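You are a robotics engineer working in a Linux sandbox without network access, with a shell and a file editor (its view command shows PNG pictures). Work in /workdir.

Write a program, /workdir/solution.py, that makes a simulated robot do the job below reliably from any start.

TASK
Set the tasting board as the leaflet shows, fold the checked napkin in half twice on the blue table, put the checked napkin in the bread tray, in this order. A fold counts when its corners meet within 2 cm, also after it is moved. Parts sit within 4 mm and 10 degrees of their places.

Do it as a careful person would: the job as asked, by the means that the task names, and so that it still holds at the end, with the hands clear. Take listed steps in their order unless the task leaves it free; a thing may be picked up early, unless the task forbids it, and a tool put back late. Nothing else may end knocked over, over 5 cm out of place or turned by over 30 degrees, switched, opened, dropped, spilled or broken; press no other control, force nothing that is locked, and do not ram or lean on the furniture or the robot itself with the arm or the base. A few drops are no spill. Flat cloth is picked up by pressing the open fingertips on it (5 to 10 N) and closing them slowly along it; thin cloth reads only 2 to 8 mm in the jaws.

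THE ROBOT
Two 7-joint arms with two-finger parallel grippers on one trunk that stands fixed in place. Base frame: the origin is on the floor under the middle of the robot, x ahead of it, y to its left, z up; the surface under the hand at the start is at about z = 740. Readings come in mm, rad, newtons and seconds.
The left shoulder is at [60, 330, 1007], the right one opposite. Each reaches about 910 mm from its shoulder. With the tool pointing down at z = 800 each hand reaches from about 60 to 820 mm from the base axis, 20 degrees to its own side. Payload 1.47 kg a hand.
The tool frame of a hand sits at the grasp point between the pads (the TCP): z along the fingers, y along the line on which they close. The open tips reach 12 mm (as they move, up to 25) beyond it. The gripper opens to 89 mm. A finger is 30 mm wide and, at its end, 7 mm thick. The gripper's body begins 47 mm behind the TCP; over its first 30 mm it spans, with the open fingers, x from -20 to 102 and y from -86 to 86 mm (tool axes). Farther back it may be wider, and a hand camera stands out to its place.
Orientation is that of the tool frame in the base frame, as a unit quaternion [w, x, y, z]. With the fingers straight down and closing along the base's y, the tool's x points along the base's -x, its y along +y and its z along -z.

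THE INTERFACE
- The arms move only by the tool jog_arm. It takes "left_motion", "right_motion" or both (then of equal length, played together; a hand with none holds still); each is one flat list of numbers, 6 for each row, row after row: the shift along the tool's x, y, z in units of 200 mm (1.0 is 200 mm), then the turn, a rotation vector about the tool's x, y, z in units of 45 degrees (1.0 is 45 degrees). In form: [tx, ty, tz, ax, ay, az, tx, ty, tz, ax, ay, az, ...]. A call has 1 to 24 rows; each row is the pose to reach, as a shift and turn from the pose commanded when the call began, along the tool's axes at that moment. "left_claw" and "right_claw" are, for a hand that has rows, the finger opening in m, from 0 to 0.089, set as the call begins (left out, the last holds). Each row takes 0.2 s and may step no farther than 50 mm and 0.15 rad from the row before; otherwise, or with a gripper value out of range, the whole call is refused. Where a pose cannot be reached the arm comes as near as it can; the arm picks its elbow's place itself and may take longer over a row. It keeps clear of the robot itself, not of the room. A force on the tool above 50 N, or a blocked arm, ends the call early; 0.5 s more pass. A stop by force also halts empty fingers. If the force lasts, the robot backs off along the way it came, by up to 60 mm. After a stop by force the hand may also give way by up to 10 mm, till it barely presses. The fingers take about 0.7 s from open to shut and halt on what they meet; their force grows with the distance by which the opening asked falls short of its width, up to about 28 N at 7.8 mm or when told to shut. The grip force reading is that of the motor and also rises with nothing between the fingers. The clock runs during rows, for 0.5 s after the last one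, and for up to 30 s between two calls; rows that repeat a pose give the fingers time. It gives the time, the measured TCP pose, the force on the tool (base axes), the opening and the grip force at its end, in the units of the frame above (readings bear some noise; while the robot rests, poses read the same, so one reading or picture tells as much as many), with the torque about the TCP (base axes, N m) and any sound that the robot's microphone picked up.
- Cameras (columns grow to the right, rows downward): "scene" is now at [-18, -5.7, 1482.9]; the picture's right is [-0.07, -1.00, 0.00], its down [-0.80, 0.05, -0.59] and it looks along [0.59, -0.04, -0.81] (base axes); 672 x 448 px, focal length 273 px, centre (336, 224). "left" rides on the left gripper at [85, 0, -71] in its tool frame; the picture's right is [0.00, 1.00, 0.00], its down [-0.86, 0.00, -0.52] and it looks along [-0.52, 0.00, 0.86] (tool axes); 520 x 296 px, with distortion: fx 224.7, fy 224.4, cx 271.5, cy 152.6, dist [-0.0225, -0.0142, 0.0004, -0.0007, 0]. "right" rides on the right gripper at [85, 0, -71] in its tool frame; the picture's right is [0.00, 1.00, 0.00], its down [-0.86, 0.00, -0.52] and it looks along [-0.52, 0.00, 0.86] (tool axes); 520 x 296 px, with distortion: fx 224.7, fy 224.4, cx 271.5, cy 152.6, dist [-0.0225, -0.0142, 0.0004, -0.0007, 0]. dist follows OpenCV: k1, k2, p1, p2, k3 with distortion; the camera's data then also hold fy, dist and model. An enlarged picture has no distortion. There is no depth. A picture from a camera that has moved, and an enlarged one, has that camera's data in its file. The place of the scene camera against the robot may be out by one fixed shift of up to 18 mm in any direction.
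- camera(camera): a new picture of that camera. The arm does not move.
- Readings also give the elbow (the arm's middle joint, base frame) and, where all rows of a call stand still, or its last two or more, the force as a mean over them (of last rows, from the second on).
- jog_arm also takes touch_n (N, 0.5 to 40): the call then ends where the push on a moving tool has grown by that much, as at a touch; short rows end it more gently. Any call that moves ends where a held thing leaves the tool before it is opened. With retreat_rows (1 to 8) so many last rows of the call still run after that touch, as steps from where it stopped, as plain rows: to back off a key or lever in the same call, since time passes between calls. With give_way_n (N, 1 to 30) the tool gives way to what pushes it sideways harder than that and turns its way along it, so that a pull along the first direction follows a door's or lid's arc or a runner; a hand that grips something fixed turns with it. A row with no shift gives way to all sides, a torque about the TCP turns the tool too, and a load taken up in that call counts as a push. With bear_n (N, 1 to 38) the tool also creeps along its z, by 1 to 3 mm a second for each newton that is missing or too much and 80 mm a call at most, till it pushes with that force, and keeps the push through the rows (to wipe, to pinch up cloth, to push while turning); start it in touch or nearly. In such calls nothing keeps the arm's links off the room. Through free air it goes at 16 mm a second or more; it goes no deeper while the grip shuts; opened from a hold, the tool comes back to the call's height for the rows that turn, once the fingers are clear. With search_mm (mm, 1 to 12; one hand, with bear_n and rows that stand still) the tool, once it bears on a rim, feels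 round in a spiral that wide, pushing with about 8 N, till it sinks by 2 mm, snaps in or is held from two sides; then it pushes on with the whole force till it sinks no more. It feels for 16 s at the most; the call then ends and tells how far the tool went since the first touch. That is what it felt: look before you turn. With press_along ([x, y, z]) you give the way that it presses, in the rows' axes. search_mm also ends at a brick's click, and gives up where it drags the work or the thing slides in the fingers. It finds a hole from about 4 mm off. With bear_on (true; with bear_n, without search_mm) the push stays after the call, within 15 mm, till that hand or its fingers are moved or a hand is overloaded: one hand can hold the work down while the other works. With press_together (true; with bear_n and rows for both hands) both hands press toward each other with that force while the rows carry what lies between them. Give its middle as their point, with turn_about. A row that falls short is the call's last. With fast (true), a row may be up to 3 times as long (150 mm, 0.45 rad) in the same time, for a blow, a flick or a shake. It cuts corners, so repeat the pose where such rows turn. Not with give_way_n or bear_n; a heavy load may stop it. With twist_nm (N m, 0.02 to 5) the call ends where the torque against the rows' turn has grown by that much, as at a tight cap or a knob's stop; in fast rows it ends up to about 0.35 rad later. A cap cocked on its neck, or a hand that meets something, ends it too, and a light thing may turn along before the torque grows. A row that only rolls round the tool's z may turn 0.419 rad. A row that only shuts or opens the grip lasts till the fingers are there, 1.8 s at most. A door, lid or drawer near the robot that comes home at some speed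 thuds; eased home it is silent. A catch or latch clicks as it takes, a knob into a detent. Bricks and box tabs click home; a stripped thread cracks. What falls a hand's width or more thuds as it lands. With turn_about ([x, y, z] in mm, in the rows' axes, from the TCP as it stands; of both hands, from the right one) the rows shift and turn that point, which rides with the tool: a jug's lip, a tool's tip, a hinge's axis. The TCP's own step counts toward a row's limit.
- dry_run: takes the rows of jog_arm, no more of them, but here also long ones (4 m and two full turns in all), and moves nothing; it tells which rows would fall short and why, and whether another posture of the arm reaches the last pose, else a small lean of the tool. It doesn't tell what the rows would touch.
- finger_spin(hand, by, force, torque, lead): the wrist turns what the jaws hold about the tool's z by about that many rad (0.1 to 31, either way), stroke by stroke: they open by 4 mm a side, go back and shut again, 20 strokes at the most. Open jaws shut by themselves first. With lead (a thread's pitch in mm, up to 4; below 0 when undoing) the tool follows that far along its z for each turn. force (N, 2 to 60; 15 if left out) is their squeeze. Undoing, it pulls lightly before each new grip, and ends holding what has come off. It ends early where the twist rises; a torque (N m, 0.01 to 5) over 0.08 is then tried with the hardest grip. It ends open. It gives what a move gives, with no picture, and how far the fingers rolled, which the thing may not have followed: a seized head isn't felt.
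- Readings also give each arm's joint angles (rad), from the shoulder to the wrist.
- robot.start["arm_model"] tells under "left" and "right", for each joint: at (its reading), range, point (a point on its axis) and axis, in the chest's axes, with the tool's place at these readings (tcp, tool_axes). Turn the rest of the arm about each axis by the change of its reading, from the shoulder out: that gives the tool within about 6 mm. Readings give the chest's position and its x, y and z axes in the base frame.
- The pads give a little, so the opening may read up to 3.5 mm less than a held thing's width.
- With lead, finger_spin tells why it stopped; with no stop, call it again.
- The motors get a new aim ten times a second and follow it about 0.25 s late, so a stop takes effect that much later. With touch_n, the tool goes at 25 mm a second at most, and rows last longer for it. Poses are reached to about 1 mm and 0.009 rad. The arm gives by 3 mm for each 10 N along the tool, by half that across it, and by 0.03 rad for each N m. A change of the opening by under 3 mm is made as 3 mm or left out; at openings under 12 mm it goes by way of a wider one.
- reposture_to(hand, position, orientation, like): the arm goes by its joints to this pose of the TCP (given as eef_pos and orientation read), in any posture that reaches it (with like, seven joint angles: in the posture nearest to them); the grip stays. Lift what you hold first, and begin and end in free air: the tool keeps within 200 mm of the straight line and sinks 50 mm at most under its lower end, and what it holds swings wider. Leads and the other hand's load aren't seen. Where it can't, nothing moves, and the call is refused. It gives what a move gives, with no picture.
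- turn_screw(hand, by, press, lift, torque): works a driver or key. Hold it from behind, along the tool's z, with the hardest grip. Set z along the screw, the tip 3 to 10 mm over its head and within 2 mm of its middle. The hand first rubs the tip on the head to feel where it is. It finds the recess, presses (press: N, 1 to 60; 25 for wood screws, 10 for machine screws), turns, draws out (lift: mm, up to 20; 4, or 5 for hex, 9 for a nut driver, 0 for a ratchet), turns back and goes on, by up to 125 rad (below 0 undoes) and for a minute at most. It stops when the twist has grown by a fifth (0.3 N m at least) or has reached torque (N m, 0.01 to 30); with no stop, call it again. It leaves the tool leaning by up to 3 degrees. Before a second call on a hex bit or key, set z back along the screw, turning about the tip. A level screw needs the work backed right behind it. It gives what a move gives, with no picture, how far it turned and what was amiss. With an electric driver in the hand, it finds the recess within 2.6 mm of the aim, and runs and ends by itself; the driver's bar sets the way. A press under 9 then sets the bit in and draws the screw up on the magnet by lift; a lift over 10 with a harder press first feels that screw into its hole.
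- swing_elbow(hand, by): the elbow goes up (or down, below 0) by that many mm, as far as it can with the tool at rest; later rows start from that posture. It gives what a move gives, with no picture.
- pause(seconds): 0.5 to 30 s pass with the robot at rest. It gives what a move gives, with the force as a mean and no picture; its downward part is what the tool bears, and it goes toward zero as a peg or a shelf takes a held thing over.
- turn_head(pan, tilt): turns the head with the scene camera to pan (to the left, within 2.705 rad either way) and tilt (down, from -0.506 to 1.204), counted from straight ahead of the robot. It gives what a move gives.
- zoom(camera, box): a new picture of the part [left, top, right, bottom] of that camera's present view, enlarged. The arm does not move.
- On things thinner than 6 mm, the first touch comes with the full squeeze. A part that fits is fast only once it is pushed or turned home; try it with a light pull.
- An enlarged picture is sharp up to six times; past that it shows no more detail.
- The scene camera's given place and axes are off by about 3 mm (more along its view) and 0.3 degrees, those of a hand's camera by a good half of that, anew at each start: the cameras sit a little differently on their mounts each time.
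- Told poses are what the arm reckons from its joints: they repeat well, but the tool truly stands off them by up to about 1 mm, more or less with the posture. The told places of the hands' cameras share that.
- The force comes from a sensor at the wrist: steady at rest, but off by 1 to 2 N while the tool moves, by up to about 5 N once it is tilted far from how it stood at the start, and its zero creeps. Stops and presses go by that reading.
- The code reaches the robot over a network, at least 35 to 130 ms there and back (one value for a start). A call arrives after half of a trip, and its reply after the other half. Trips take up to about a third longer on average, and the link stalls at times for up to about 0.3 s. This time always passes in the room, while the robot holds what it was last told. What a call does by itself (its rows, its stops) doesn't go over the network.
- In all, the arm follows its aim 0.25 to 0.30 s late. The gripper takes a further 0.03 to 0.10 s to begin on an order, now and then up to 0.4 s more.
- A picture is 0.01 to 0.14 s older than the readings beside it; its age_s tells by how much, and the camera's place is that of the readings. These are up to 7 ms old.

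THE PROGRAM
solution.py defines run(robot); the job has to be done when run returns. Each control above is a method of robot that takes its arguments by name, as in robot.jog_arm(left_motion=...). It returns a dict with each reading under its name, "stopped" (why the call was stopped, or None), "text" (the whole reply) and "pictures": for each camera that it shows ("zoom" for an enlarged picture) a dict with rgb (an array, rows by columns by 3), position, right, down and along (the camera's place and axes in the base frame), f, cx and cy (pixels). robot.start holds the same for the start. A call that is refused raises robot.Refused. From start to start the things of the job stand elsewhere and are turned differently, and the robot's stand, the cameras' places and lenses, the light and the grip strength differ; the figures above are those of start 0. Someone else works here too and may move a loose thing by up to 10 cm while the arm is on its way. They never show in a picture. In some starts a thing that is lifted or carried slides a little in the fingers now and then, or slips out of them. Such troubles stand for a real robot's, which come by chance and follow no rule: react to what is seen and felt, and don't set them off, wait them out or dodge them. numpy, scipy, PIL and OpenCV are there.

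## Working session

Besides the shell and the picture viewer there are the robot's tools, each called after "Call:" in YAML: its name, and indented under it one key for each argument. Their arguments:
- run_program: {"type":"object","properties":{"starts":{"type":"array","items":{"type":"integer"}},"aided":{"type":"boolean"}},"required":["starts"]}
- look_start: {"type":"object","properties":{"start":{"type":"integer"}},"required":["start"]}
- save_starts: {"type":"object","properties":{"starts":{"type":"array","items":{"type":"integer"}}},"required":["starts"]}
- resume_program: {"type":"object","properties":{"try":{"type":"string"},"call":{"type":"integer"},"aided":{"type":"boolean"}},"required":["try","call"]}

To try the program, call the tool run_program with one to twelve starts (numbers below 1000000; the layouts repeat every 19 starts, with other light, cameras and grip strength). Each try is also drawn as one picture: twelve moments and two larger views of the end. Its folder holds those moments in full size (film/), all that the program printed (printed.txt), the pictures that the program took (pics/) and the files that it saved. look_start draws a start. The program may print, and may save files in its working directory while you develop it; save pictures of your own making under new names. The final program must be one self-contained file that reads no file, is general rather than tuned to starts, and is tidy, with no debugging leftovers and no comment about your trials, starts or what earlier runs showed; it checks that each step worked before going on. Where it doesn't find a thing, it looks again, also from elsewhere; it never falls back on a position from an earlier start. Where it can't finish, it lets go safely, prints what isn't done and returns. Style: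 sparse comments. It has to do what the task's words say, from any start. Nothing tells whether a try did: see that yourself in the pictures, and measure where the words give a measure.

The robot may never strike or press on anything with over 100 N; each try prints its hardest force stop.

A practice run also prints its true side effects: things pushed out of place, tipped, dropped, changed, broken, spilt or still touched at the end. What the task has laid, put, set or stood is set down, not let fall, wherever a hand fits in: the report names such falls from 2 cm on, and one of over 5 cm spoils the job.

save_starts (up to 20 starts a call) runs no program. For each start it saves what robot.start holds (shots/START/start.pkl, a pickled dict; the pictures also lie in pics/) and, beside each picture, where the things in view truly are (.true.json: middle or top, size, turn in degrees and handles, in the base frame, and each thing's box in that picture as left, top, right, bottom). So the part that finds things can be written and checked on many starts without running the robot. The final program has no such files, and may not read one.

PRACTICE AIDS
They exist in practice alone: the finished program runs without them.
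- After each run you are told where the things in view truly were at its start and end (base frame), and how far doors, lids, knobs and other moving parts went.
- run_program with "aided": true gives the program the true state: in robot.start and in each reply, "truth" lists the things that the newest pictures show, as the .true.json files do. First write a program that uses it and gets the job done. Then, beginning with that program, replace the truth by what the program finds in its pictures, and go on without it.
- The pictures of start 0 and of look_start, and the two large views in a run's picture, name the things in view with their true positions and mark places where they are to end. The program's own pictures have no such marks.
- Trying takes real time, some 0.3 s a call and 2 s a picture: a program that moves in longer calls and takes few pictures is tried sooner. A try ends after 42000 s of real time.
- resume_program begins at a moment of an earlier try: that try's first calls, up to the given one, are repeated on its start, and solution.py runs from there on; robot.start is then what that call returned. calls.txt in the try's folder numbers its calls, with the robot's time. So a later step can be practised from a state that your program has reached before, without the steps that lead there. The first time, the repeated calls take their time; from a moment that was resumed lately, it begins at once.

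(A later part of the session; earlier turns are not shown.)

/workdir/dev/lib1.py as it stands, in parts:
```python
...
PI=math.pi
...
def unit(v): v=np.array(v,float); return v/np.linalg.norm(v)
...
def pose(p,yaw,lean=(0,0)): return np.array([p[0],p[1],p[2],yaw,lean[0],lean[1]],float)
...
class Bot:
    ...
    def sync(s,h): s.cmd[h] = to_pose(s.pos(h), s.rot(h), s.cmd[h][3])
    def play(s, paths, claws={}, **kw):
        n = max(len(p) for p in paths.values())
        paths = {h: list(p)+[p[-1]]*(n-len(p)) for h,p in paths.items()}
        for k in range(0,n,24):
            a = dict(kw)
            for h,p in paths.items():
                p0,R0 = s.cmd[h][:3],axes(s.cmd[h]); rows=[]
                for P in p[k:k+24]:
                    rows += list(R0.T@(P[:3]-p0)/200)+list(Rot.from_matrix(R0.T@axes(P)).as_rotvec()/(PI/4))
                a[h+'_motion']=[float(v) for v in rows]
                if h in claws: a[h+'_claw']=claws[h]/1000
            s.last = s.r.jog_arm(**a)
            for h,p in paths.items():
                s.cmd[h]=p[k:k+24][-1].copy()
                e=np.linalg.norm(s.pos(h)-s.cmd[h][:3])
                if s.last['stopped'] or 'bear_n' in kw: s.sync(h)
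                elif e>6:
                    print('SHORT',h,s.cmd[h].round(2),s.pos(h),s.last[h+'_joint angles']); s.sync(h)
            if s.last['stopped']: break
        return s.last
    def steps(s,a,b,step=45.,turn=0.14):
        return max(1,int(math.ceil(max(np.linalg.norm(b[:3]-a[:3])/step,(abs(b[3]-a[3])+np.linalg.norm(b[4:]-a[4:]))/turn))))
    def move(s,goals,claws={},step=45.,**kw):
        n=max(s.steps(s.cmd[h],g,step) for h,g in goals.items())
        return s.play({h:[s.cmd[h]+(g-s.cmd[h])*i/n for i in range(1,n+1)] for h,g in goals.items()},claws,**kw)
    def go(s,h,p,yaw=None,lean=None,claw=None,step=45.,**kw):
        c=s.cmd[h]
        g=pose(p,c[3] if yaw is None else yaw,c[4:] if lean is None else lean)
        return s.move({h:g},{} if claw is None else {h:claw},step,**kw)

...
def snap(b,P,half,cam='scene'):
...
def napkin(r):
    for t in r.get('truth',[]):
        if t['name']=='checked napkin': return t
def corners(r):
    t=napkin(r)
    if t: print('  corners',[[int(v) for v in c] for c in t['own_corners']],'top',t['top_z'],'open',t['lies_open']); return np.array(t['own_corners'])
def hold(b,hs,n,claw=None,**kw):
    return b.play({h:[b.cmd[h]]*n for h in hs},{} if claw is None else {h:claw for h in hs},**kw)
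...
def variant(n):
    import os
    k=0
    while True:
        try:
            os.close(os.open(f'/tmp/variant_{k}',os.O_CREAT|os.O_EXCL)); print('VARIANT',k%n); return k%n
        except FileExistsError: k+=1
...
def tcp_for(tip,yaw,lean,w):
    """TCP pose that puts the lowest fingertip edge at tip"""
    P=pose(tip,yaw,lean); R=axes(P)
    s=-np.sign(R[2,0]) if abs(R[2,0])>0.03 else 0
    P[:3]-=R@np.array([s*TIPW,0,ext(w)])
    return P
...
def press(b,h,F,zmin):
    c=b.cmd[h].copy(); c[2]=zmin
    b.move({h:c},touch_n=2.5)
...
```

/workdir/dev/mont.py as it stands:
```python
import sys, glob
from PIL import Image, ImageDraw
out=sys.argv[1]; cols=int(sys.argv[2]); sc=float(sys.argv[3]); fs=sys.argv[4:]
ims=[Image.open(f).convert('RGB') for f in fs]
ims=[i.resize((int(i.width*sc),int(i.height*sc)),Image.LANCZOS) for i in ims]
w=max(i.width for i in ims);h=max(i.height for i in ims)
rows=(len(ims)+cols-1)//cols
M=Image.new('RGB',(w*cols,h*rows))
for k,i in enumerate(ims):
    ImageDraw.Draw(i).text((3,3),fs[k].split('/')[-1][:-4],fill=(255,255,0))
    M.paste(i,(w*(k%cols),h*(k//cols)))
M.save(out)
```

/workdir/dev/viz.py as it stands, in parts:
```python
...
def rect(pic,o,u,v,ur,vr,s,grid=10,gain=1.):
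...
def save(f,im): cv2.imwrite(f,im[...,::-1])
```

View /workdir/pics/m.png

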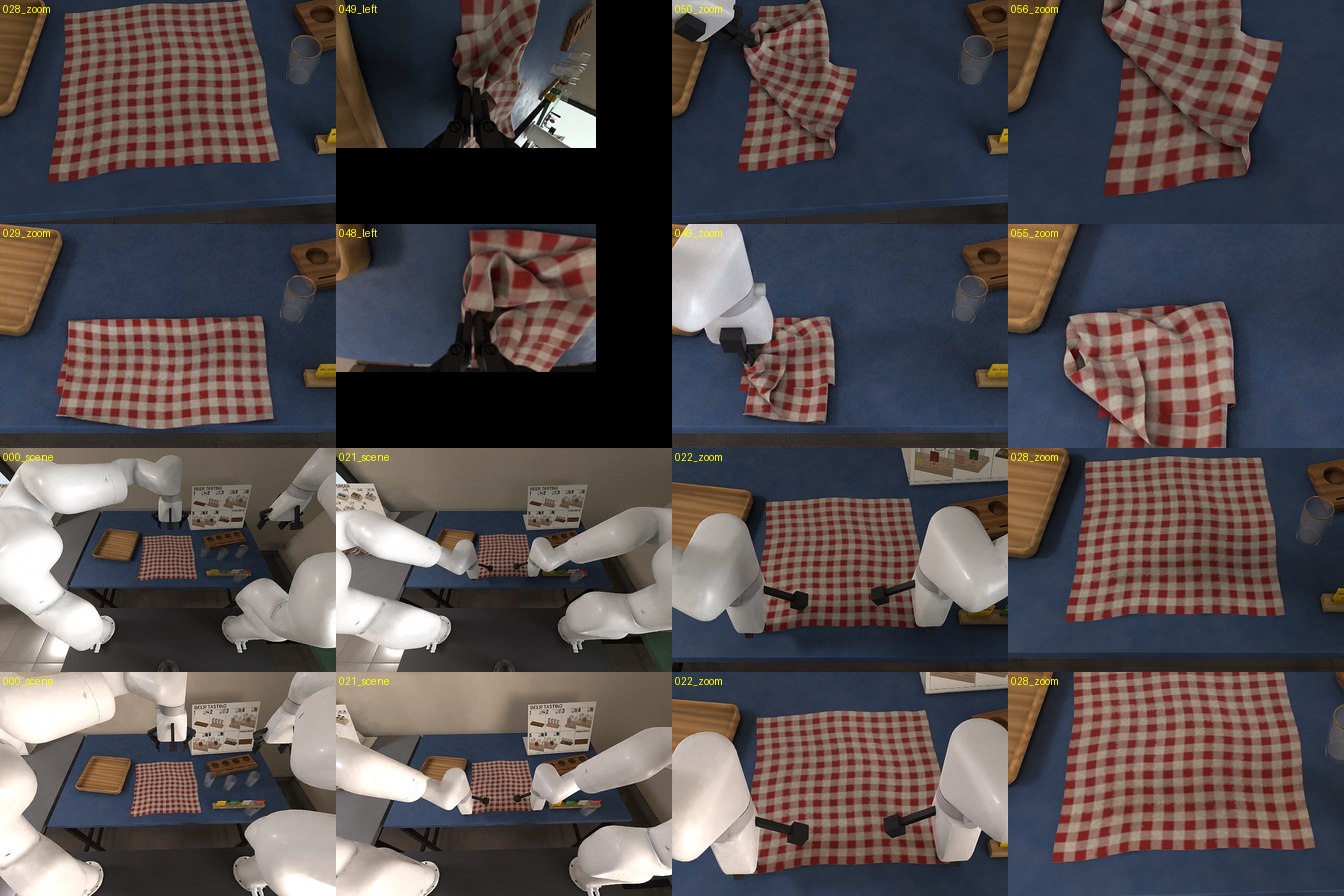

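```bash
cd /workdir
cat >> dev/lib1.py <<'E'
def frame(C):
    c=C.mean(0)
    get=lambda sx,sy: C[np.argmax((C-c)@[sx,sy,0])].copy()
    FL,FR,NL,NR=get(1,1),get(1,-1),get(-1,1),get(-1,-1)
    ex=FL+FR-NL-NR; ex[2]=0; ex=unit(ex); ey=np.cross([0,0,1],ex); a=math.atan2(ex[1],ex[0])
    return c,FL,FR,NL,NR,ex,ey,a
UP=np.array([0,0,1,0,0,0.])
def pinch2(b,spec,w,F,ws):
    G={h:tcp_for(np.array([t[0],t[1],741.]),y,l,w) for h,(t,y,l) in spec.items()}
    b.move({h:g+UP*90 for h,g in G.items()},{h:w for h in G})
    b.move({h:g+UP*20 for h,g in G.items()})
    for h in G: press(b,h,F,G[h][2]-12)
    hold(b,list(G),4,bear_n=F)
    t=b.last['clock']; log=[]
    for ww in ws:
        hold(b,list(G),2,claw=ww,bear_n=F); log.append([b.last[h+'_width'] for h in G])
    hold(b,list(G),2)
    print('pinch',round(b.last['clock']-t,1),log,[b.last[h+'_grasp_force'] for h in G],[b.last[h+'_wrist_force'][2] for h in G])
    return G
def through(b,base,offs,step=20):
    """all hands follow base pose + offsets"""
    paths={h:[] for h in base}; cur={h:b.cmd[h] for h in base}
    for o in offs:
        g={h:base[h]+(o[h] if isinstance(o,dict) else np.r_[o,[0]*(6-len(o))]) for h in base}
        n=max(b.steps(cur[h],g[h],step) for h in g)
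        for h in g: paths[h]+=[cur[h]+(g[h]-cur[h])*i/n for i in range(1,n+1)]
        cur=g
    b.play(paths)
def spread(C): return round(max(np.linalg.norm(p-q) for p in C for q in C))
E
cat dev/lib1.py > solution.py; cat >> solution.py <<'E'
def run(robot):
    b=Bot(robot); v=variant(2)
    C=np.array(napkin(robot.start)['own_corners'])
    c,FL,FR,NL,NR,ex,ey,a=frame(C); ez=np.array([0,0,1.])
    w,ws=[(36,[28,20,12,0]),(36,[0])][v]
    b.move({'left':pose([560,200,950],PI),'right':pose([360,-200,950],PI)})
    F,N=(FL+FR)/2-ex*18,(NL+NR)/2+ex*18
    G=pinch2(b,{'left':(F,PI+a,ex[:2]*0.3),'right':(N,PI+a,(0,0))},w,7,ws)
    base={h:b.cmd[h].copy() for h in G}
    through(b,base,[ez*200+ey*0]); corners(snap(b,c+ez*80,110))
    d=-ey
    through(b,base,[ez*200-d*130,ez*170-d*90,ez*90+d*0,ez*30+d*70,ez*12+d*85]); corners(snap(b,c,110))
    hold(b,list(G),3,claw=40)
    through(b,base,[ez*120+d*85])
    b.move({'left':pose([450,330,950],1.5*PI),'right':pose([450,-330,950],PI/2)})
    C2=corners(snap(b,c,100))
    o=np.argsort(C2@ex); n=C2[o[:2]].mean(0); f=C2[o[2:]].mean(0); ex=unit((f-n)*[1,1,0]); ey=np.cross(ez,ex); a=math.atan2(ex[1],ex[0])
    m=(n+f)/2
    G=pinch2(b,{'left':(m-ey*20,1.5*PI+a,-ey[:2]*0.2),'right':(m-ey*160,PI/2+a,ey[:2]*0.2)},w+6,7,ws)
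    base={h:b.cmd[h].copy() for h in G}
    through(b,base,[ez*200]); corners(snap(b,c+ez*80,110))
    d=ex
    through(b,base,[ez*200-d*130,ez*170-d*90,ez*90+d*0,ez*35+d*70,ez*18+d*85]); corners(snap(b,c,110))
    hold(b,list(G),3,claw=44)
    through(b,base,[ez*120+d*85])
    b.move({'left':pose([450,330,950],1.5*PI),'right':pose([450,-330,950],PI/2)})
    C2=corners(snap(b,c,70)); print(spread(C2))
E
rm -f /tmp/variant_*
```

```text
(no output)
```

Call:
run_program:
  starts: [0,19]
  aided: true

```text
start 0: the program ran to its end; ended at 79 s after 38 calls; force stops 0; side effects: none; picture: runs/010_start0/film.png
truly, at the start (base frame, mm): beer tasting board middle [652.0, -414.0, 751.0], turned -76.0 degrees; tasting glass middle [509.0, -237.0, 784.0], turned 14.0 degrees; wheat beer card middle [370.0, -408.0, 770.0], turned -90.0 degrees; tasting glass middle [485.0, -345.0, 784.0], turned -122.0 degrees; pale beer card middle [370.0, -275.0, 770.0], turned -90.0 degrees; tasting glass middle [328.0, -417.0, 784.0], turned -3.0 degrees; amber beer card middle [370.0, -474.0, 770.0], turned -90.0 degrees; tasting glass middle [508.0, -478.0, 784.0], turned 24.0 degrees; hoppy beer card middle [370.0, -342.0, 770.0], turned -90.0 degrees; checked napkin middle [516.0, 5.0, 740.0], its own corners [[325.0, 186.0, 741.0], [338.0, -176.0, 741.0], [698.0, -170.0, 741.0], [685.0, 193.0, 741.0]], 100% lying open; blue table top [645.0, -30.0, 740.0], turned -90.0 degrees; bread tray top [602.0, 366.0, 745.0], turned -98.0 degrees; leaflet middle [867.0, -378.0, 873.0], turned -86.0 degrees
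truly, at the end (base frame, mm): beer tasting board middle [652.0, -414.0, 751.0], turned -76.0 degrees; tasting glass middle [509.0, -237.0, 784.0], turned 14.0 degrees; wheat beer card middle [370.0, -408.0, 770.0], turned -90.0 degrees; tasting glass middle [485.0, -345.0, 784.0], turned -122.0 degrees; pale beer card middle [370.0, -275.0, 770.0], turned -90.0 degrees; tasting glass middle [328.0, -417.0, 784.0], turned -3.0 degrees; amber beer card middle [370.0, -474.0, 770.0], turned -90.0 degrees; tasting glass middle [508.0, -478.0, 784.0], turned 24.0 degrees; hoppy beer card middle [370.0, -342.0, 770.0], turned -90.0 degrees; checked napkin middle [531.0, -1.0, 745.0], its own corners [[441.0, 91.0, 741.0], [437.0, 70.0, 741.0], [447.0, 86.0, 741.0], [474.0, 104.0, 741.0]], 27% lying open; blue table top [645.0, -30.0, 740.0], turned -90.0 degrees; bread tray top [602.0, 366.0, 745.0], turned -98.0 degrees; bread tray middle [602.0, 366.0, 755.0], turned -98.0 degrees; leaflet middle [867.0, -378.0, 873.0], turned -86.0 degrees
VARIANT 0
pinch 14.9 [[26.0, 26.0], [19.2, 19.2], [11.2, 10.8], [2.0, 2.0]] [5.3, 27.3] [7.1, 6.5]
SHORT left [6.772e+02 1.000e+01 9.691e+02 3.160e+00 3.000e-01 1.000e-02] [676.3  10.6 962.9] [0.543, 0.602, -0.03, 1.3, -0.164, 0.99, 0.609]
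  corners [[327, 12, 772], [335, 3, 772], [695, 16, 769], [688, 17, 768]] top 951.0 open 0.07
  corners [[329, 84, 744], [339, 77, 741], [697, 76, 741], [689, 89, 741]] top 769.0 open 0.49
  corners [[329, 84, 744], [339, 77, 741], [697, 76, 741], [689, 89, 741]] top 756.0 open 0.52
pinch 11.6 [[26.8, 27.5], [18.5, 18.0], [12.0, 11.2], [7.2, 3.5]] [26.0, 8.9] [8.4, 6.2]
  corners [[507, 78, 773], [516, 62, 767], [529, 85, 774], [539, 96, 795]] top 955.0 open 0.06
SHORT left [ 6.012e+02  5.587e+01  7.879e+02  4.720e+00  1.000e-02 -2.100e-01] [599.6  57.2 782.2] [0.487, 0.634, -0.079, 1.738, 0.363, 0.717, 1.735]
  corners [[442, 93, 741], [438, 72, 741], [449, 87, 741], [475, 105, 741]] top 772.0 open 0.25
  corners [[441, 91, 741], [437, 70, 741], [447, 86, 741], [474, 104, 741]] top 769.0 open 0.27
50

start 19: the program ran to its end; ended at 64 s after 32 calls; force stops 0; side effects: none; picture: runs/010_start19/film.png
truly, at the start (base frame, mm): beer tasting board middle [652.0, -414.0, 751.0], turned -76.0 degrees; tasting glass middle [509.0, -237.0, 784.0], turned 14.0 degrees; wheat beer card middle [370.0, -408.0, 770.0], turned -90.0 degrees; tasting glass middle [485.0, -345.0, 784.0], turned -122.0 degrees; pale beer card middle [370.0, -275.0, 770.0], turned -90.0 degrees; tasting glass middle [328.0, -417.0, 784.0], turned -3.0 degrees; amber beer card middle [370.0, -474.0, 770.0], turned -90.0 degrees; tasting glass middle [508.0, -478.0, 784.0], turned 24.0 degrees; hoppy beer card middle [370.0, -342.0, 770.0], turned -90.0 degrees; checked napkin middle [516.0, 5.0, 740.0], its own corners [[325.0, 186.0, 741.0], [338.0, -176.0, 741.0], [698.0, -170.0, 741.0], [685.0, 193.0, 741.0]], 100% lying open; blue table top [645.0, -30.0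, 740.0], turned -90.0 degrees; bread tray top [602.0, 366.0, 745.0], turned -98.0 degrees; leaflet middle [867.0, -378.0, 873.0], turned -86.0 degrees
truly, at the end (base frame, mm): beer tasting board middle [652.0, -414.0, 751.0], turned -76.0 degrees; tasting glass middle [509.0, -237.0, 784.0], turned 14.0 degrees; wheat beer card middle [370.0, -408.0, 770.0], turned -90.0 degrees; tasting glass middle [485.0, -345.0, 784.0], turned -122.0 degrees; pale beer card middle [370.0, -275.0, 770.0], turned -90.0 degrees; tasting glass middle [328.0, -417.0, 784.0], turned -3.0 degrees; amber beer card middle [370.0, -474.0, 770.0], turned -90.0 degrees; tasting glass middle [508.0, -478.0, 784.0], turned 24.0 degrees; hoppy beer card middle [370.0, -342.0, 770.0], turned -90.0 degrees; checked napkin middle [517.0, -27.0, 748.0], its own corners [[435.0, 85.0, 742.0], [389.0, -32.0, 750.0], [433.0, -8.0, 741.0], [467.0, 82.0, 741.0]], 31% lying open; blue table top [645.0, -30.0, 740.0], turned -90.0 degrees; bread tray top [602.0, 366.0, 745.0], turned -98.0 degrees; bread tray middle [602.0, 366.0, 755.0], turned -98.0 degrees; leaflet middle [867.0, -378.0, 873.0], turned -86.0 degrees
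VARIANT 1
pinch 3.1 [[1.9, 1.9]] [26.7, 27.1] [7.7, 6.8]
  corners [[328, 7, 772], [337, -1, 772], [696, 8, 772], [688, 10, 770]] top 952.0 open 0.07
  corners [[327, 84, 743], [338, 79, 741], [699, 75, 741], [687, 90, 741]] top 765.0 open 0.5
  corners [[328, 84, 743], [339, 78, 741], [699, 75, 741], [687, 90, 741]] top 756.0 open 0.52
pinch 7.0 [[1.9, 4.3]] [27.1, 7.6] [6.1, 7.4]
  corners [[502, 81, 775], [478, -11, 741], [532, -8, 741], [530, 78, 784]] top 956.0 open 0.09
  corners [[437, 84, 742], [392, -32, 756], [432, -9, 741], [467, 81, 741]] top 773.0 open 0.29
SHORT left [ 5.988e+02  5.855e+01  7.866e+02  4.710e+00  0.000e+00 -2.000e-01] [596.9  58.6 780.7] [0.538, 0.635, -0.136, 1.742, 0.401, 0.73, 1.707]
  corners [[435, 85, 742], [389, -32, 750], [433, -8, 741], [467, 82, 741]] top 771.0 open 0.31
138
```

```bash
cd /workdir; python3 dev/mont.py pics/m.png 4 0.5 $(for s in 0 19; do ls runs/010_start$s/pics/*zoom.png | sed -n '1p;3p;4p;6p'; done)
```

```text
(no output)
```

View /workdir/pics/m.png

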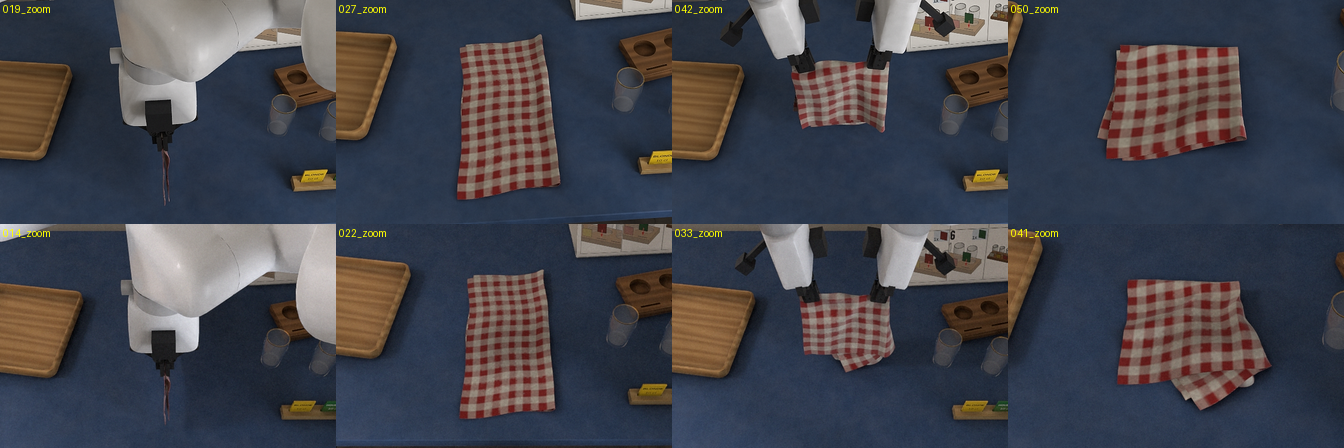

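```bash
cd /workdir
sed -n '12,22p' runs/010_start19/calls.txt | cut -c1-100
cat dev/lib1.py > solution.py; cat >> solution.py <<'E'
def run(robot):
    b=Bot(robot); ez=np.array([0,0,1.])
    c=np.array([510,0,741.])
    C2=corners(snap(b,c,100))
    o=np.argsort(C2@[1,0,0]); n=C2[o[:2]].mean(0); f=C2[o[2:]].mean(0); ex=unit((f-n)*[1,1,0]); ey=np.cross(ez,ex); a=math.atan2(ex[1],ex[0])
    m=(n+f)/2; m[2]=741
    spec={'left':(m-ey*25,1.5*PI+a,-ey[:2]*0.0),'right':(m-ey*160,PI/2+a,ey[:2]*0.2)}
    for w,F,st in [(40,9,4)]:
        G={h:tcp_for(t,y,l,w) for h,(t,y,l) in spec.items()}
        b.move({h:g+UP*90 for h,g in G.items()},{h:w for h in G})
        b.move({h:g+UP*20 for h,g in G.items()})
        for h in G: press(b,h,F,G[h][2]-12)
        hold(b,list(G),5,bear_n=F)
        for ww in list(range(w-st,11,-st))+[0]:
            hold(b,list(G),1,claw=ww,bear_n=F)
            C=np.array(napkin(snap(b,c,100))['own_corners'])
            print(ww,b.last['clock'],[(b.last[h+'_width'],b.last[h+'_grasp_force'],b.last[h+'_wrist_force'][2],b.last[h+'_eef_pos'][2]) for h in G],((C-C2)@ex).round())
        robot.camera(camera='left');robot.camera(camera='right')
        base={h:b.cmd[h].copy() for h in G}
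        for z in (0,3,20,200):
            through(b,base,[ez*z]); print(z,[(b.last[h+'_width'],b.last[h+'_grasp_force']) for h in G])
        corners(snap(b,c+ez*120,60))
        robot.camera(camera='left');robot.camera(camera='right')
E
```

```text
12 25.3 s jog_arm
13 25.4 s zoom
14 27.1 s jog_arm
15 29.1 s jog_arm
16 32.6 s jog_arm
17 32.7 s zoom
18 35.5 s jog_arm
19 36.8 s jog_arm
20 38.4 s jog_arm
21 39.9 s jog_arm
22 41.4 s jog_arm
```

Call:
resume_program:
  try: "010_start19"
  call: 16
  aided: true

```text
start 19: the program ran to its end; ended at 67 s after 32 calls; force stops 0; side effects: bread napkin is still touched; picture: runs/011_start19/film.png
truly, at the start (base frame, mm): beer tasting board middle [652.0, -414.0, 751.0], turned -76.0 degrees; tasting glass middle [509.0, -237.0, 784.0], turned 14.0 degrees; wheat beer card middle [370.0, -408.0, 770.0], turned -90.0 degrees; tasting glass middle [485.0, -345.0, 784.0], turned -122.0 degrees; pale beer card middle [370.0, -275.0, 770.0], turned -90.0 degrees; tasting glass middle [328.0, -417.0, 784.0], turned -3.0 degrees; amber beer card middle [370.0, -474.0, 770.0], turned -90.0 degrees; tasting glass middle [508.0, -478.0, 784.0], turned 24.0 degrees; hoppy beer card middle [370.0, -342.0, 770.0], turned -90.0 degrees; checked napkin middle [516.0, 5.0, 740.0], its own corners [[325.0, 186.0, 741.0], [338.0, -176.0, 741.0], [698.0, -170.0, 741.0], [685.0, 193.0, 741.0]], 100% lying open; blue table top [645.0, -30.0, 740.0], turned -90.0 degrees; bread tray top [602.0, 366.0, 745.0], turned -98.0 degrees; leaflet middle [867.0, -378.0, 873.0], turned -86.0 degrees
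truly, at the end (base frame, mm): beer tasting board middle [652.0, -414.0, 751.0], turned -76.0 degrees; tasting glass middle [509.0, -237.0, 784.0], turned 14.0 degrees; wheat beer card middle [370.0, -408.0, 770.0], turned -90.0 degrees; tasting glass middle [485.0, -345.0, 784.0], turned -122.0 degrees; pale beer card middle [370.0, -275.0, 770.0], turned -90.0 degrees; tasting glass middle [328.0, -417.0, 784.0], turned -3.0 degrees; amber beer card middle [370.0, -474.0, 770.0], turned -90.0 degrees; tasting glass middle [508.0, -478.0, 784.0], turned 24.0 degrees; hoppy beer card middle [370.0, -342.0, 770.0], turned -90.0 degrees; checked napkin middle [516.0, -20.0, 853.0], its own corners [[502.0, 84.0, 779.0], [480.0, -1.0, 741.0], [522.0, 9.0, 741.0], [518.0, 88.0, 781.0]], 9% lying open; blue table top [645.0, -30.0, 740.0], turned -90.0 degrees; bread tray top [602.0, 366.0, 745.0], turned -98.0 degrees; bread tray middle [602.0, 366.0, 755.0], turned -98.0 degrees
  corners [[328, 84, 743], [339, 78, 741], [699, 75, 741], [687, 90, 741]] top 756.0 open 0.52
36 42.5 [(36.7, 1.2, 9.7, 766.1), (35.9, 1.1, 8.5, 767.9)] [4. 4. 0. 0.]
32 43.7 [(32.4, 1.8, 9.8, 766.2), (32.4, 1.6, 9.0, 768.1)] [ 6.  6. -2. -1.]
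28 44.9 [(28.1, 1.8, 9.1, 766.5), (28.1, 1.6, 8.0, 768.4)] [ 8.  8. -3. -3.]
24 46.3 [(24.8, 2.0, 9.4, 766.5), (24.3, 1.1, 10.4, 768.6)] [10. 10. -4. -5.]
20 47.7 [(20.5, 2.2, 8.1, 767.0), (18.1, 1.3, 8.2, 768.7)] [11. 11. -5. -7.]
16 53.5 [(15.9, 1.2, 8.9, 767.1), (15.9, 0.0, 10.6, 768.7)] [14. 14. -5. -8.]
12 54.7 [(12.7, 1.9, 10.0, 767.1), (11.9, 1.0, 9.7, 768.6)] [15. 15. -4. -7.]
0 60.5 [(1.9, 27.0, 9.4, 766.5), (4.3, 6.8, 8.7, 768.1)] [ 24.  22.  -5. -10.]
0 [(1.9, 27.0), (4.3, 7.0)]
3 [(1.9, 26.1), (4.1, 6.2)]
SHORT left [515.1   54.5  786.5    4.72   0.    -0.  ] [513.8  55.8 780.7] [0.658, 0.469, -0.12, 1.993, 0.086, 0.682, 2.059]
SHORT right [ 5.147e+02 -7.280e+01  7.881e+02  1.580e+00  1.000e-02  1.900e-01] [513.7 -74.8 782.4] [-0.337, 0.579, 0.813, 2.114, -0.44, 0.572, 2.302]
20 [(1.9, 27.4), (3.5, 5.7)]
200 [(1.9, 27.0), (3.5, 5.3)]
  corners [[503, 84, 780], [480, -1, 741], [522, 9, 741], [518, 89, 782]] top 956.0 open 0.09
```

```bash
cd /workdir; R=$(ls -d runs/* | tail -1); echo $R; python3 dev/mont.py pics/m.png 3 0.66 $(ls $R/pics/*.png | tail -6)
```

```text
runs/011_start19
```

View /workdir/pics/m.png

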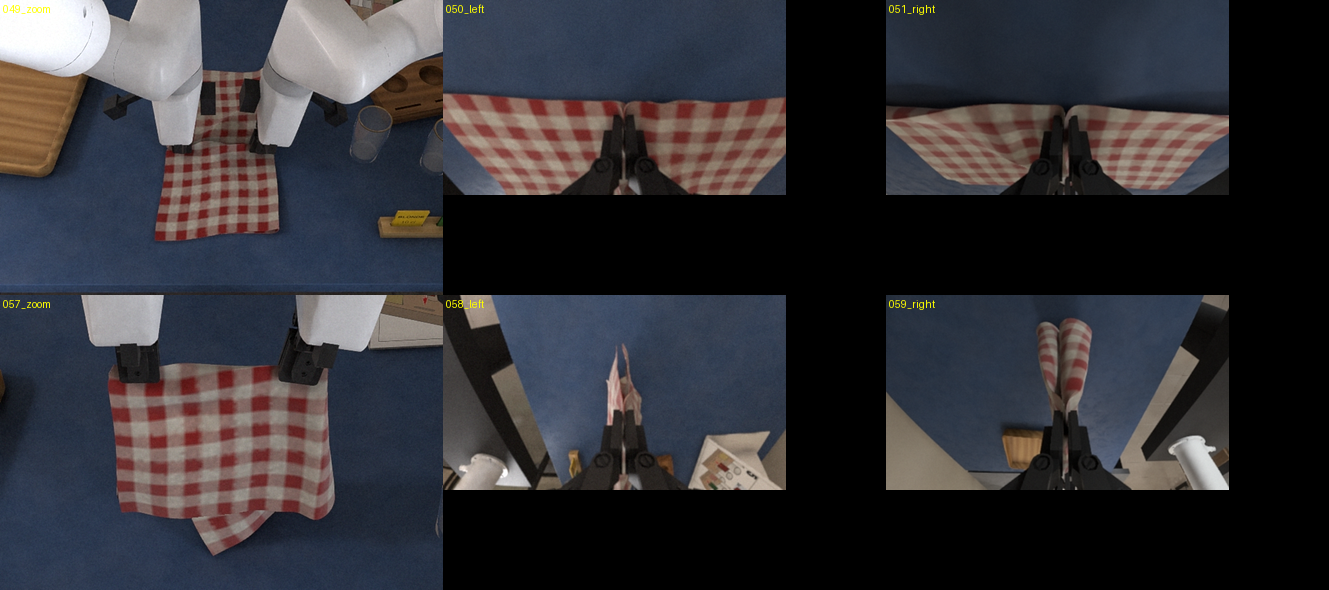

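```bash
cd /workdir; cat >> dev/lib1.py <<'E'
def grab(b,spec,w,F,st,verbose=True):
    G={h:tcp_for(np.array([t[0],t[1],741.]),y,l,w) for h,(t,y,l) in spec.items()}
    b.move({h:g+UP*90 for h,g in G.items()},{h:w for h in G})
    b.move({h:g+UP*24 for h,g in G.items()})
    for h in G: press(b,h,F,G[h][2]-12)
    hold(b,list(G),5,bear_n=F)
    log=[]
    for ww in list(range(w-st,13,-st))+[0]:
        hold(b,list(G),1,claw=ww,bear_n=F)
        log.append([round(b.last[h+'_wrist_force'][2]) for h in G])
    hold(b,list(G),2)
    print('grab',[(b.last[h+'_width'],b.last[h+'_grasp_force']) for h in G],np.array(log).T.tolist())
    base={h:b.cmd[h].copy() for h in G}
    b.move({h:base[h]+UP*10 for h in G})
    for h in G: b.sync(h)
    return base
def grips(b,hs): print('  grips',[(b.last[h+'_width'],b.last[h+'_grasp_force']) for h in hs])
E
sed -i "s/print('SHORT',h,s.cmd\[h\].round(2),s.pos(h),s.last\[h+'_joint angles'\]); s.sync(h)/(e>9 and print('SHORT',h,s.cmd[h][:3].round(),s.pos(h),s.last[h+'_joint angles'])); s.sync(h)/" dev/lib1.py
cat dev/lib1.py > solution.py; cat >> solution.py <<'E'
def run(robot):
    b=Bot(robot); ez=np.array([0,0,1.])
    c=np.array([510,0,741.])
    w,F,st=[(60,7,6),(76,7,8),(56,14,6)][variant(3)]
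    C2=np.array(napkin(snap(b,c,100))['own_corners'])
    o=np.argsort(C2@[1,0,0]); n=C2[o[:2]].mean(0); f=C2[o[2:]].mean(0); ex=unit((f-n)*[1,1,0]); ey=np.cross(ez,ex); a=math.atan2(ex[1],ex[0])
    m=(n+f)/2; m[2]=741
    spec={'left':(m-ey*25,1.5*PI+a,-ey[:2]*0.0),'right':(m-ey*160,PI/2+a,ey[:2]*0.2)}
    base=grab(b,spec,w,F,st); G=base
    print((np.array(napkin(snap(b,c,100))['own_corners'])-C2)@ex)
    through(b,base,[ez*190]); corners(snap(b,c+ez*120,60)); grips(b,G)
    d=ex
    through(b,base,[ez*190-d*130,ez*160-d*90,ez*85+d*0,ez*30+d*60,ez*12+d*75]); corners(snap(b,c,70))
    hold(b,list(G),3,claw=44)
    through(b,base,[ez*120+d*85])
    b.move({'left':pose([450,330,950],1.5*PI),'right':pose([450,-330,950],PI/2)})
    C2=corners(snap(b,c,60)); print(spread(C2))
E
rm -f /tmp/variant_*
```

```text
(no output)
```

Call:
resume_program:
  try: "010_start19"
  call: 16
  aided: true

```text
start 19: the program ran to its end; ended at 70 s after 26 calls; force stops 0; side effects: none; picture: runs/012_start19/film.png
truly, at the start (base frame, mm): beer tasting board middle [652.0, -414.0, 751.0], turned -76.0 degrees; tasting glass middle [509.0, -237.0, 784.0], turned 14.0 degrees; wheat beer card middle [370.0, -408.0, 770.0], turned -90.0 degrees; tasting glass middle [485.0, -345.0, 784.0], turned -122.0 degrees; pale beer card middle [370.0, -275.0, 770.0], turned -90.0 degrees; tasting glass middle [328.0, -417.0, 784.0], turned -3.0 degrees; amber beer card middle [370.0, -474.0, 770.0], turned -90.0 degrees; tasting glass middle [508.0, -478.0, 784.0], turned 24.0 degrees; hoppy beer card middle [370.0, -342.0, 770.0], turned -90.0 degrees; checked napkin middle [516.0, 5.0, 740.0], its own corners [[325.0, 186.0, 741.0], [338.0, -176.0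, 741.0], [698.0, -170.0, 741.0], [685.0, 193.0, 741.0]], 100% lying open; blue table top [645.0, -30.0, 740.0], turned -90.0 degrees; bread tray top [602.0, 366.0, 745.0], turned -98.0 degrees; leaflet middle [867.0, -378.0, 873.0], turned -86.0 degrees
truly, at the end (base frame, mm): beer tasting board middle [652.0, -414.0, 751.0], turned -76.0 degrees; tasting glass middle [509.0, -237.0, 784.0], turned 14.0 degrees; wheat beer card middle [370.0, -408.0, 770.0], turned -90.0 degrees; tasting glass middle [485.0, -345.0, 784.0], turned -122.0 degrees; pale beer card middle [370.0, -275.0, 770.0], turned -90.0 degrees; tasting glass middle [328.0, -417.0, 784.0], turned -3.0 degrees; amber beer card middle [370.0, -474.0, 770.0], turned -90.0 degrees; tasting glass middle [508.0, -478.0, 784.0], turned 24.0 degrees; hoppy beer card middle [370.0, -342.0, 770.0], turned -90.0 degrees; checked napkin middle [514.0, -33.0, 748.0], its own corners [[425.0, 87.0, 741.0], [438.0, -8.0, 741.0], [452.0, -56.0, 741.0], [460.0, 78.0, 741.0]], 32% lying open; blue table top [645.0, -30.0, 740.0], turned -90.0 degrees; bread tray top [602.0, 366.0, 745.0], turned -98.0 degrees; bread tray middle [602.0, 366.0, 755.0], turned -98.0 degrees; leaflet middle [867.0, -378.0, 873.0], turned -86.0 degrees
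VARIANT 0
grab [(10.5, 25.1), (10.0, 24.7)] [[8, 8, 8, 7, 8, 6, 8, 7], [8, 8, 8, 8, 8, 7, 8, 7]]
[ 20.00817076  19.01235189 -22.99562737 -24.99978238]
  corners [[495, 81, 766], [478, 9, 741], [564, -56, 741], [509, 72, 784]] top 952.0 open 0.11
  grips [(10.0, 24.9), (10.0, 24.6)]
  corners [[426, 85, 741], [438, -8, 741], [452, -56, 741], [460, 77, 741]] top 781.0 open 0.3
  corners [[425, 87, 741], [438, -8, 741], [452, -56, 741], [460, 78, 741]] top 776.0 open 0.32
146
```

Call:
resume_program:
  try: "010_start19"
  call: 16
  aided: true

```text
start 19: the program ran to its end; ended at 72 s after 26 calls; force stops 0; side effects: none; picture: runs/013_start19/film.png
truly, at the start (base frame, mm): beer tasting board middle [652.0, -414.0, 751.0], turned -76.0 degrees; tasting glass middle [509.0, -237.0, 784.0], turned 14.0 degrees; wheat beer card middle [370.0, -408.0, 770.0], turned -90.0 degrees; tasting glass middle [485.0, -345.0, 784.0], turned -122.0 degrees; pale beer card middle [370.0, -275.0, 770.0], turned -90.0 degrees; tasting glass middle [328.0, -417.0, 784.0], turned -3.0 degrees; amber beer card middle [370.0, -474.0, 770.0], turned -90.0 degrees; tasting glass middle [508.0, -478.0, 784.0], turned 24.0 degrees; hoppy beer card middle [370.0, -342.0, 770.0], turned -90.0 degrees; checked napkin middle [516.0, 5.0, 740.0], its own corners [[325.0, 186.0, 741.0], [338.0, -176.0, 741.0], [698.0, -170.0, 741.0], [685.0, 193.0, 741.0]], 100% lying open; blue table top [645.0, -30.0, 740.0], turned -90.0 degrees; bread tray top [602.0, 366.0, 745.0], turned -98.0 degrees; leaflet middle [867.0, -378.0, 873.0], turned -86.0 degrees
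truly, at the end (base frame, mm): beer tasting board middle [652.0, -414.0, 751.0], turned -76.0 degrees; tasting glass middle [509.0, -237.0, 784.0], turned 14.0 degrees; wheat beer card middle [370.0, -408.0, 770.0], turned -90.0 degrees; tasting glass middle [485.0, -345.0, 784.0], turned -122.0 degrees; pale beer card middle [370.0, -275.0, 770.0], turned -90.0 degrees; tasting glass middle [328.0, -417.0, 784.0], turned -3.0 degrees; amber beer card middle [370.0, -474.0, 770.0], turned -90.0 degrees; tasting glass middle [508.0, -478.0, 784.0], turned 24.0 degrees; hoppy beer card middle [370.0, -342.0, 770.0], turned -90.0 degrees; checked napkin middle [537.0, -3.0, 745.0], its own corners [[444.0, 87.0, 742.0], [444.0, 71.0, 741.0], [454.0, 82.0, 741.0], [476.0, 99.0, 741.0]], 26% lying open; blue table top [645.0, -30.0, 740.0], turned -90.0 degrees; bread tray top [602.0, 366.0, 745.0], turned -98.0 degrees; bread tray middle [602.0, 366.0, 755.0], turned -98.0 degrees; leaflet middle [867.0, -378.0, 873.0], turned -86.0 degrees
VARIANT 1
grab [(4.1, 7.5), (7.6, 16.4)] [[10, 9, 9, 8, 9, 7, 8, 8], [10, 9, 8, 9, 8, 7, 7, 7]]
[ 37.99966923  28.97888544 -39.0121778  -42.99545328]
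  corners [[502, 85, 785], [508, 69, 780], [530, 81, 785], [528, 95, 799]] top 961.0 open 0.05
  grips [(3.5, 7.1), (2.7, 26.6)]
  corners [[444, 86, 742], [444, 71, 741], [454, 82, 741], [476, 98, 741]] top 783.0 open 0.22
  corners [[444, 87, 742], [444, 71, 741], [454, 82, 741], [476, 99, 741]] top 776.0 open 0.26
43
```

Call:
resume_program:
  try: "010_start19"
  call: 16
  aided: true

```text
start 19: the program ran to its end; ended at 68 s after 26 calls; force stops 0; side effects: none; picture: runs/014_start19/film.png
truly, at the start (base frame, mm): beer tasting board middle [652.0, -414.0, 751.0], turned -76.0 degrees; tasting glass middle [509.0, -237.0, 784.0], turned 14.0 degrees; wheat beer card middle [370.0, -408.0, 770.0], turned -90.0 degrees; tasting glass middle [485.0, -345.0, 784.0], turned -122.0 degrees; pale beer card middle [370.0, -275.0, 770.0], turned -90.0 degrees; tasting glass middle [328.0, -417.0, 784.0], turned -3.0 degrees; amber beer card middle [370.0, -474.0, 770.0], turned -90.0 degrees; tasting glass middle [508.0, -478.0, 784.0], turned 24.0 degrees; hoppy beer card middle [370.0, -342.0, 770.0], turned -90.0 degrees; checked napkin middle [516.0, 5.0, 740.0], its own corners [[325.0, 186.0, 741.0], [338.0, -176.0, 741.0], [698.0, -170.0, 741.0], [685.0, 193.0, 741.0]], 100% lying open; blue table top [645.0, -30.0, 740.0], turned -90.0 degrees; bread tray top [602.0, 366.0, 745.0], turned -98.0 degrees; leaflet middle [867.0, -378.0, 873.0], turned -86.0 degrees
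truly, at the end (base frame, mm): beer tasting board middle [652.0, -414.0, 751.0], turned -76.0 degrees; tasting glass middle [509.0, -237.0, 784.0], turned 14.0 degrees; wheat beer card middle [370.0, -408.0, 770.0], turned -90.0 degrees; tasting glass middle [485.0, -345.0, 784.0], turned -122.0 degrees; pale beer card middle [370.0, -275.0, 770.0], turned -90.0 degrees; tasting glass middle [328.0, -417.0, 784.0], turned -3.0 degrees; amber beer card middle [370.0, -474.0, 770.0], turned -90.0 degrees; tasting glass middle [508.0, -478.0, 784.0], turned 24.0 degrees; hoppy beer card middle [370.0, -342.0, 770.0], turned -90.0 degrees; checked napkin middle [525.0, -4.0, 746.0], its own corners [[430.0, 86.0, 741.0], [439.0, 68.0, 741.0], [467.0, 81.0, 741.0], [456.0, 88.0, 743.0]], 25% lying open; blue table top [645.0, -30.0, 740.0], turned -90.0 degrees; bread tray top [602.0, 366.0, 745.0], turned -98.0 degrees; bread tray middle [602.0, 366.0, 755.0], turned -98.0 degrees; leaflet middle [867.0, -378.0, 873.0], turned -86.0 degrees
VARIANT 2
grab [(10.5, 25.3), (9.2, 26.5)] [[16, 14, 15, 14, 15, 14, 15, 15], [15, 15, 15, 14, 15, 15, 14, 14]]
SHORT left [518.  54. 777.] [514.6  54.8 767.5] [0.661, 0.503, -0.122, 1.986, 0.091, 0.661, 2.058]
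[ 24.99143753  22.99979979 -20.9998172  -23.00814464]
  corners [[511, 82, 769], [515, 66, 767], [535, 80, 769], [530, 88, 786]] top 951.0 open 0.08
  grips [(10.5, 24.5), (2.7, 9.8)]
  corners [[432, 85, 741], [440, 66, 742], [468, 80, 741], [458, 88, 744]] top 773.0 open 0.22
  corners [[430, 86, 741], [439, 68, 741], [467, 81, 741], [456, 88, 743]] top 771.0 open 0.25
37
```

```bash
cd /workdir; python3 dev/mont.py pics/m.png 3 0.5 $(for R in $(ls -d runs/* | tail -3); do ls $R/pics/*zoom.png | tail -3; done)
```

```text
(no output)
```

View /workdir/pics/m.png

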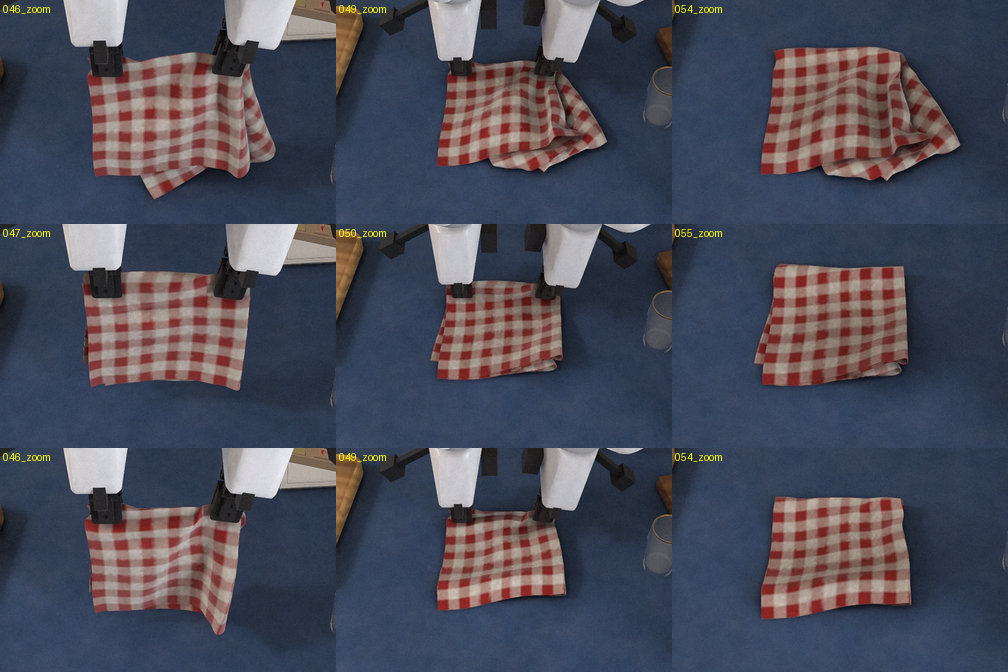

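```bash
cd /workdir
cat dev/lib1.py > solution.py; cat >> solution.py <<'E'
import pickle
def run(robot):
    b=Bot(robot); S=[]
    C=np.array(napkin(robot.start)['own_corners'])
    c,FL,FR,NL,NR,ex,ey,a=frame(C); ez=np.array([0,0,1.])
    b.move({'left':pose([470,5,960],PI,(0.3,0)),'right':pose([400,-400,1000],PI)})
    b.go('left',[430,5,960],PI,(0,0))
    for p in [(c+NL)/2,(c+NR)/2,(c+FL)/2,(c+FR)/2]:
        S.append(snap(b,p,150,'left')['pictures']['zoom'])
    pickle.dump((S,C),open('S.pkl','wb'))
    b.go('left',[450,330,1000])
    S=[snap(b,c,100)['pictures']['zoom']]+[snap(b,p,56)['pictures']['zoom'] for p in [(c+NL)/2,(c+NR)/2,(c+FL)/2,(c+FR)/2]]
    pickle.dump((S,C),open('S2.pkl','wb'))
E
```

```text
(no output)
```

Call:
run_program:
  starts: [0]
  aided: true

```text
start 0: the program crashed; ended at 8 s after 9 calls; force stops 0; side effects: none; picture: runs/015_start0/film.png
truly, at the start (base frame, mm): beer tasting board middle [652.0, -414.0, 751.0], turned -76.0 degrees; tasting glass middle [509.0, -237.0, 784.0], turned 14.0 degrees; wheat beer card middle [370.0, -408.0, 770.0], turned -90.0 degrees; tasting glass middle [485.0, -345.0, 784.0], turned -122.0 degrees; pale beer card middle [370.0, -275.0, 770.0], turned -90.0 degrees; tasting glass middle [328.0, -417.0, 784.0], turned -3.0 degrees; amber beer card middle [370.0, -474.0, 770.0], turned -90.0 degrees; tasting glass middle [508.0, -478.0, 784.0], turned 24.0 degrees; hoppy beer card middle [370.0, -342.0, 770.0], turned -90.0 degrees; checked napkin middle [516.0, 5.0, 740.0], its own corners [[325.0, 186.0, 741.0], [338.0, -176.0, 741.0], [698.0, -170.0, 741.0], [685.0, 193.0, 741.0]], 100% lying open; blue table top [645.0, -30.0, 740.0], turned -90.0 degrees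; bread tray top [602.0, 366.0, 745.0], turned -98.0 degrees; leaflet middle [867.0, -378.0, 873.0], turned -86.0 degrees
truly, at the end (base frame, mm): beer tasting board middle [652.0, -414.0, 751.0], turned -76.0 degrees; tasting glass middle [509.0, -237.0, 784.0], turned 14.0 degrees; wheat beer card middle [370.0, -408.0, 770.0], turned -90.0 degrees; tasting glass middle [485.0, -345.0, 784.0], turned -122.0 degrees; pale beer card middle [370.0, -275.0, 770.0], turned -90.0 degrees; tasting glass middle [328.0, -417.0, 784.0], turned -3.0 degrees; amber beer card middle [370.0, -474.0, 770.0], turned -90.0 degrees; tasting glass middle [508.0, -478.0, 784.0], turned 24.0 degrees; hoppy beer card middle [370.0, -342.0, 770.0], turned -90.0 degrees; checked napkin middle [516.0, 5.0, 740.0], its own corners [[325.0, 186.0, 741.0], [338.0, -176.0, 741.0], [698.0, -170.0, 741.0], [685.0, 193.0, 741.0]], 100% lying open; blue table top [645.0, -30.0, 740.0], turned -90.0 degrees; bread tray top [602.0, 366.0, 745.0], turned -98.0 degrees
Traceback (most recent call last):
  File "solution.py", line 176, in run
    S.append(snap(b,p,150,'left')['pictures']['zoom'])
             ~~~~^^^^^^^^^^^^^^^^
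  File "solution.py", line 71, in snap
    r=b.r.zoom(camera=cam,box=box)
Refused: -3 is not a number from 0 to 296
```

```bash
cd /workdir; python3 - <<'E'
import sys; sys.path.insert(0,'dev')
from viz import *
import pickle,glob
S,C=pickle.load(open(sorted(glob.glob('runs/*/**/S2.pkl',recursive=True))[-1],'rb'))
c=C.mean(0); ey=(C[0]-C[1]); ey/=np.linalg.norm(ey); ex=np.cross(ey,[0,0,1])
q=[]
for pic,(u,v) in zip(S[1:],[((-200,0),(0,200)),((0,200),(0,200)),((-200,0),(-200,0)),((0,200),(-200,0))]):
    q.append(rect(pic,c,-ey,-ex,u,v,2.2,grid=20,gain=1.5))
save('pics/m.png',np.vstack([np.hstack(q[2:]),np.hstack(q[:2])]))
E
```

```text
Traceback (most recent call last):
  File "<stdin>", line 4, in <module>
IndexError: list index out of range
```

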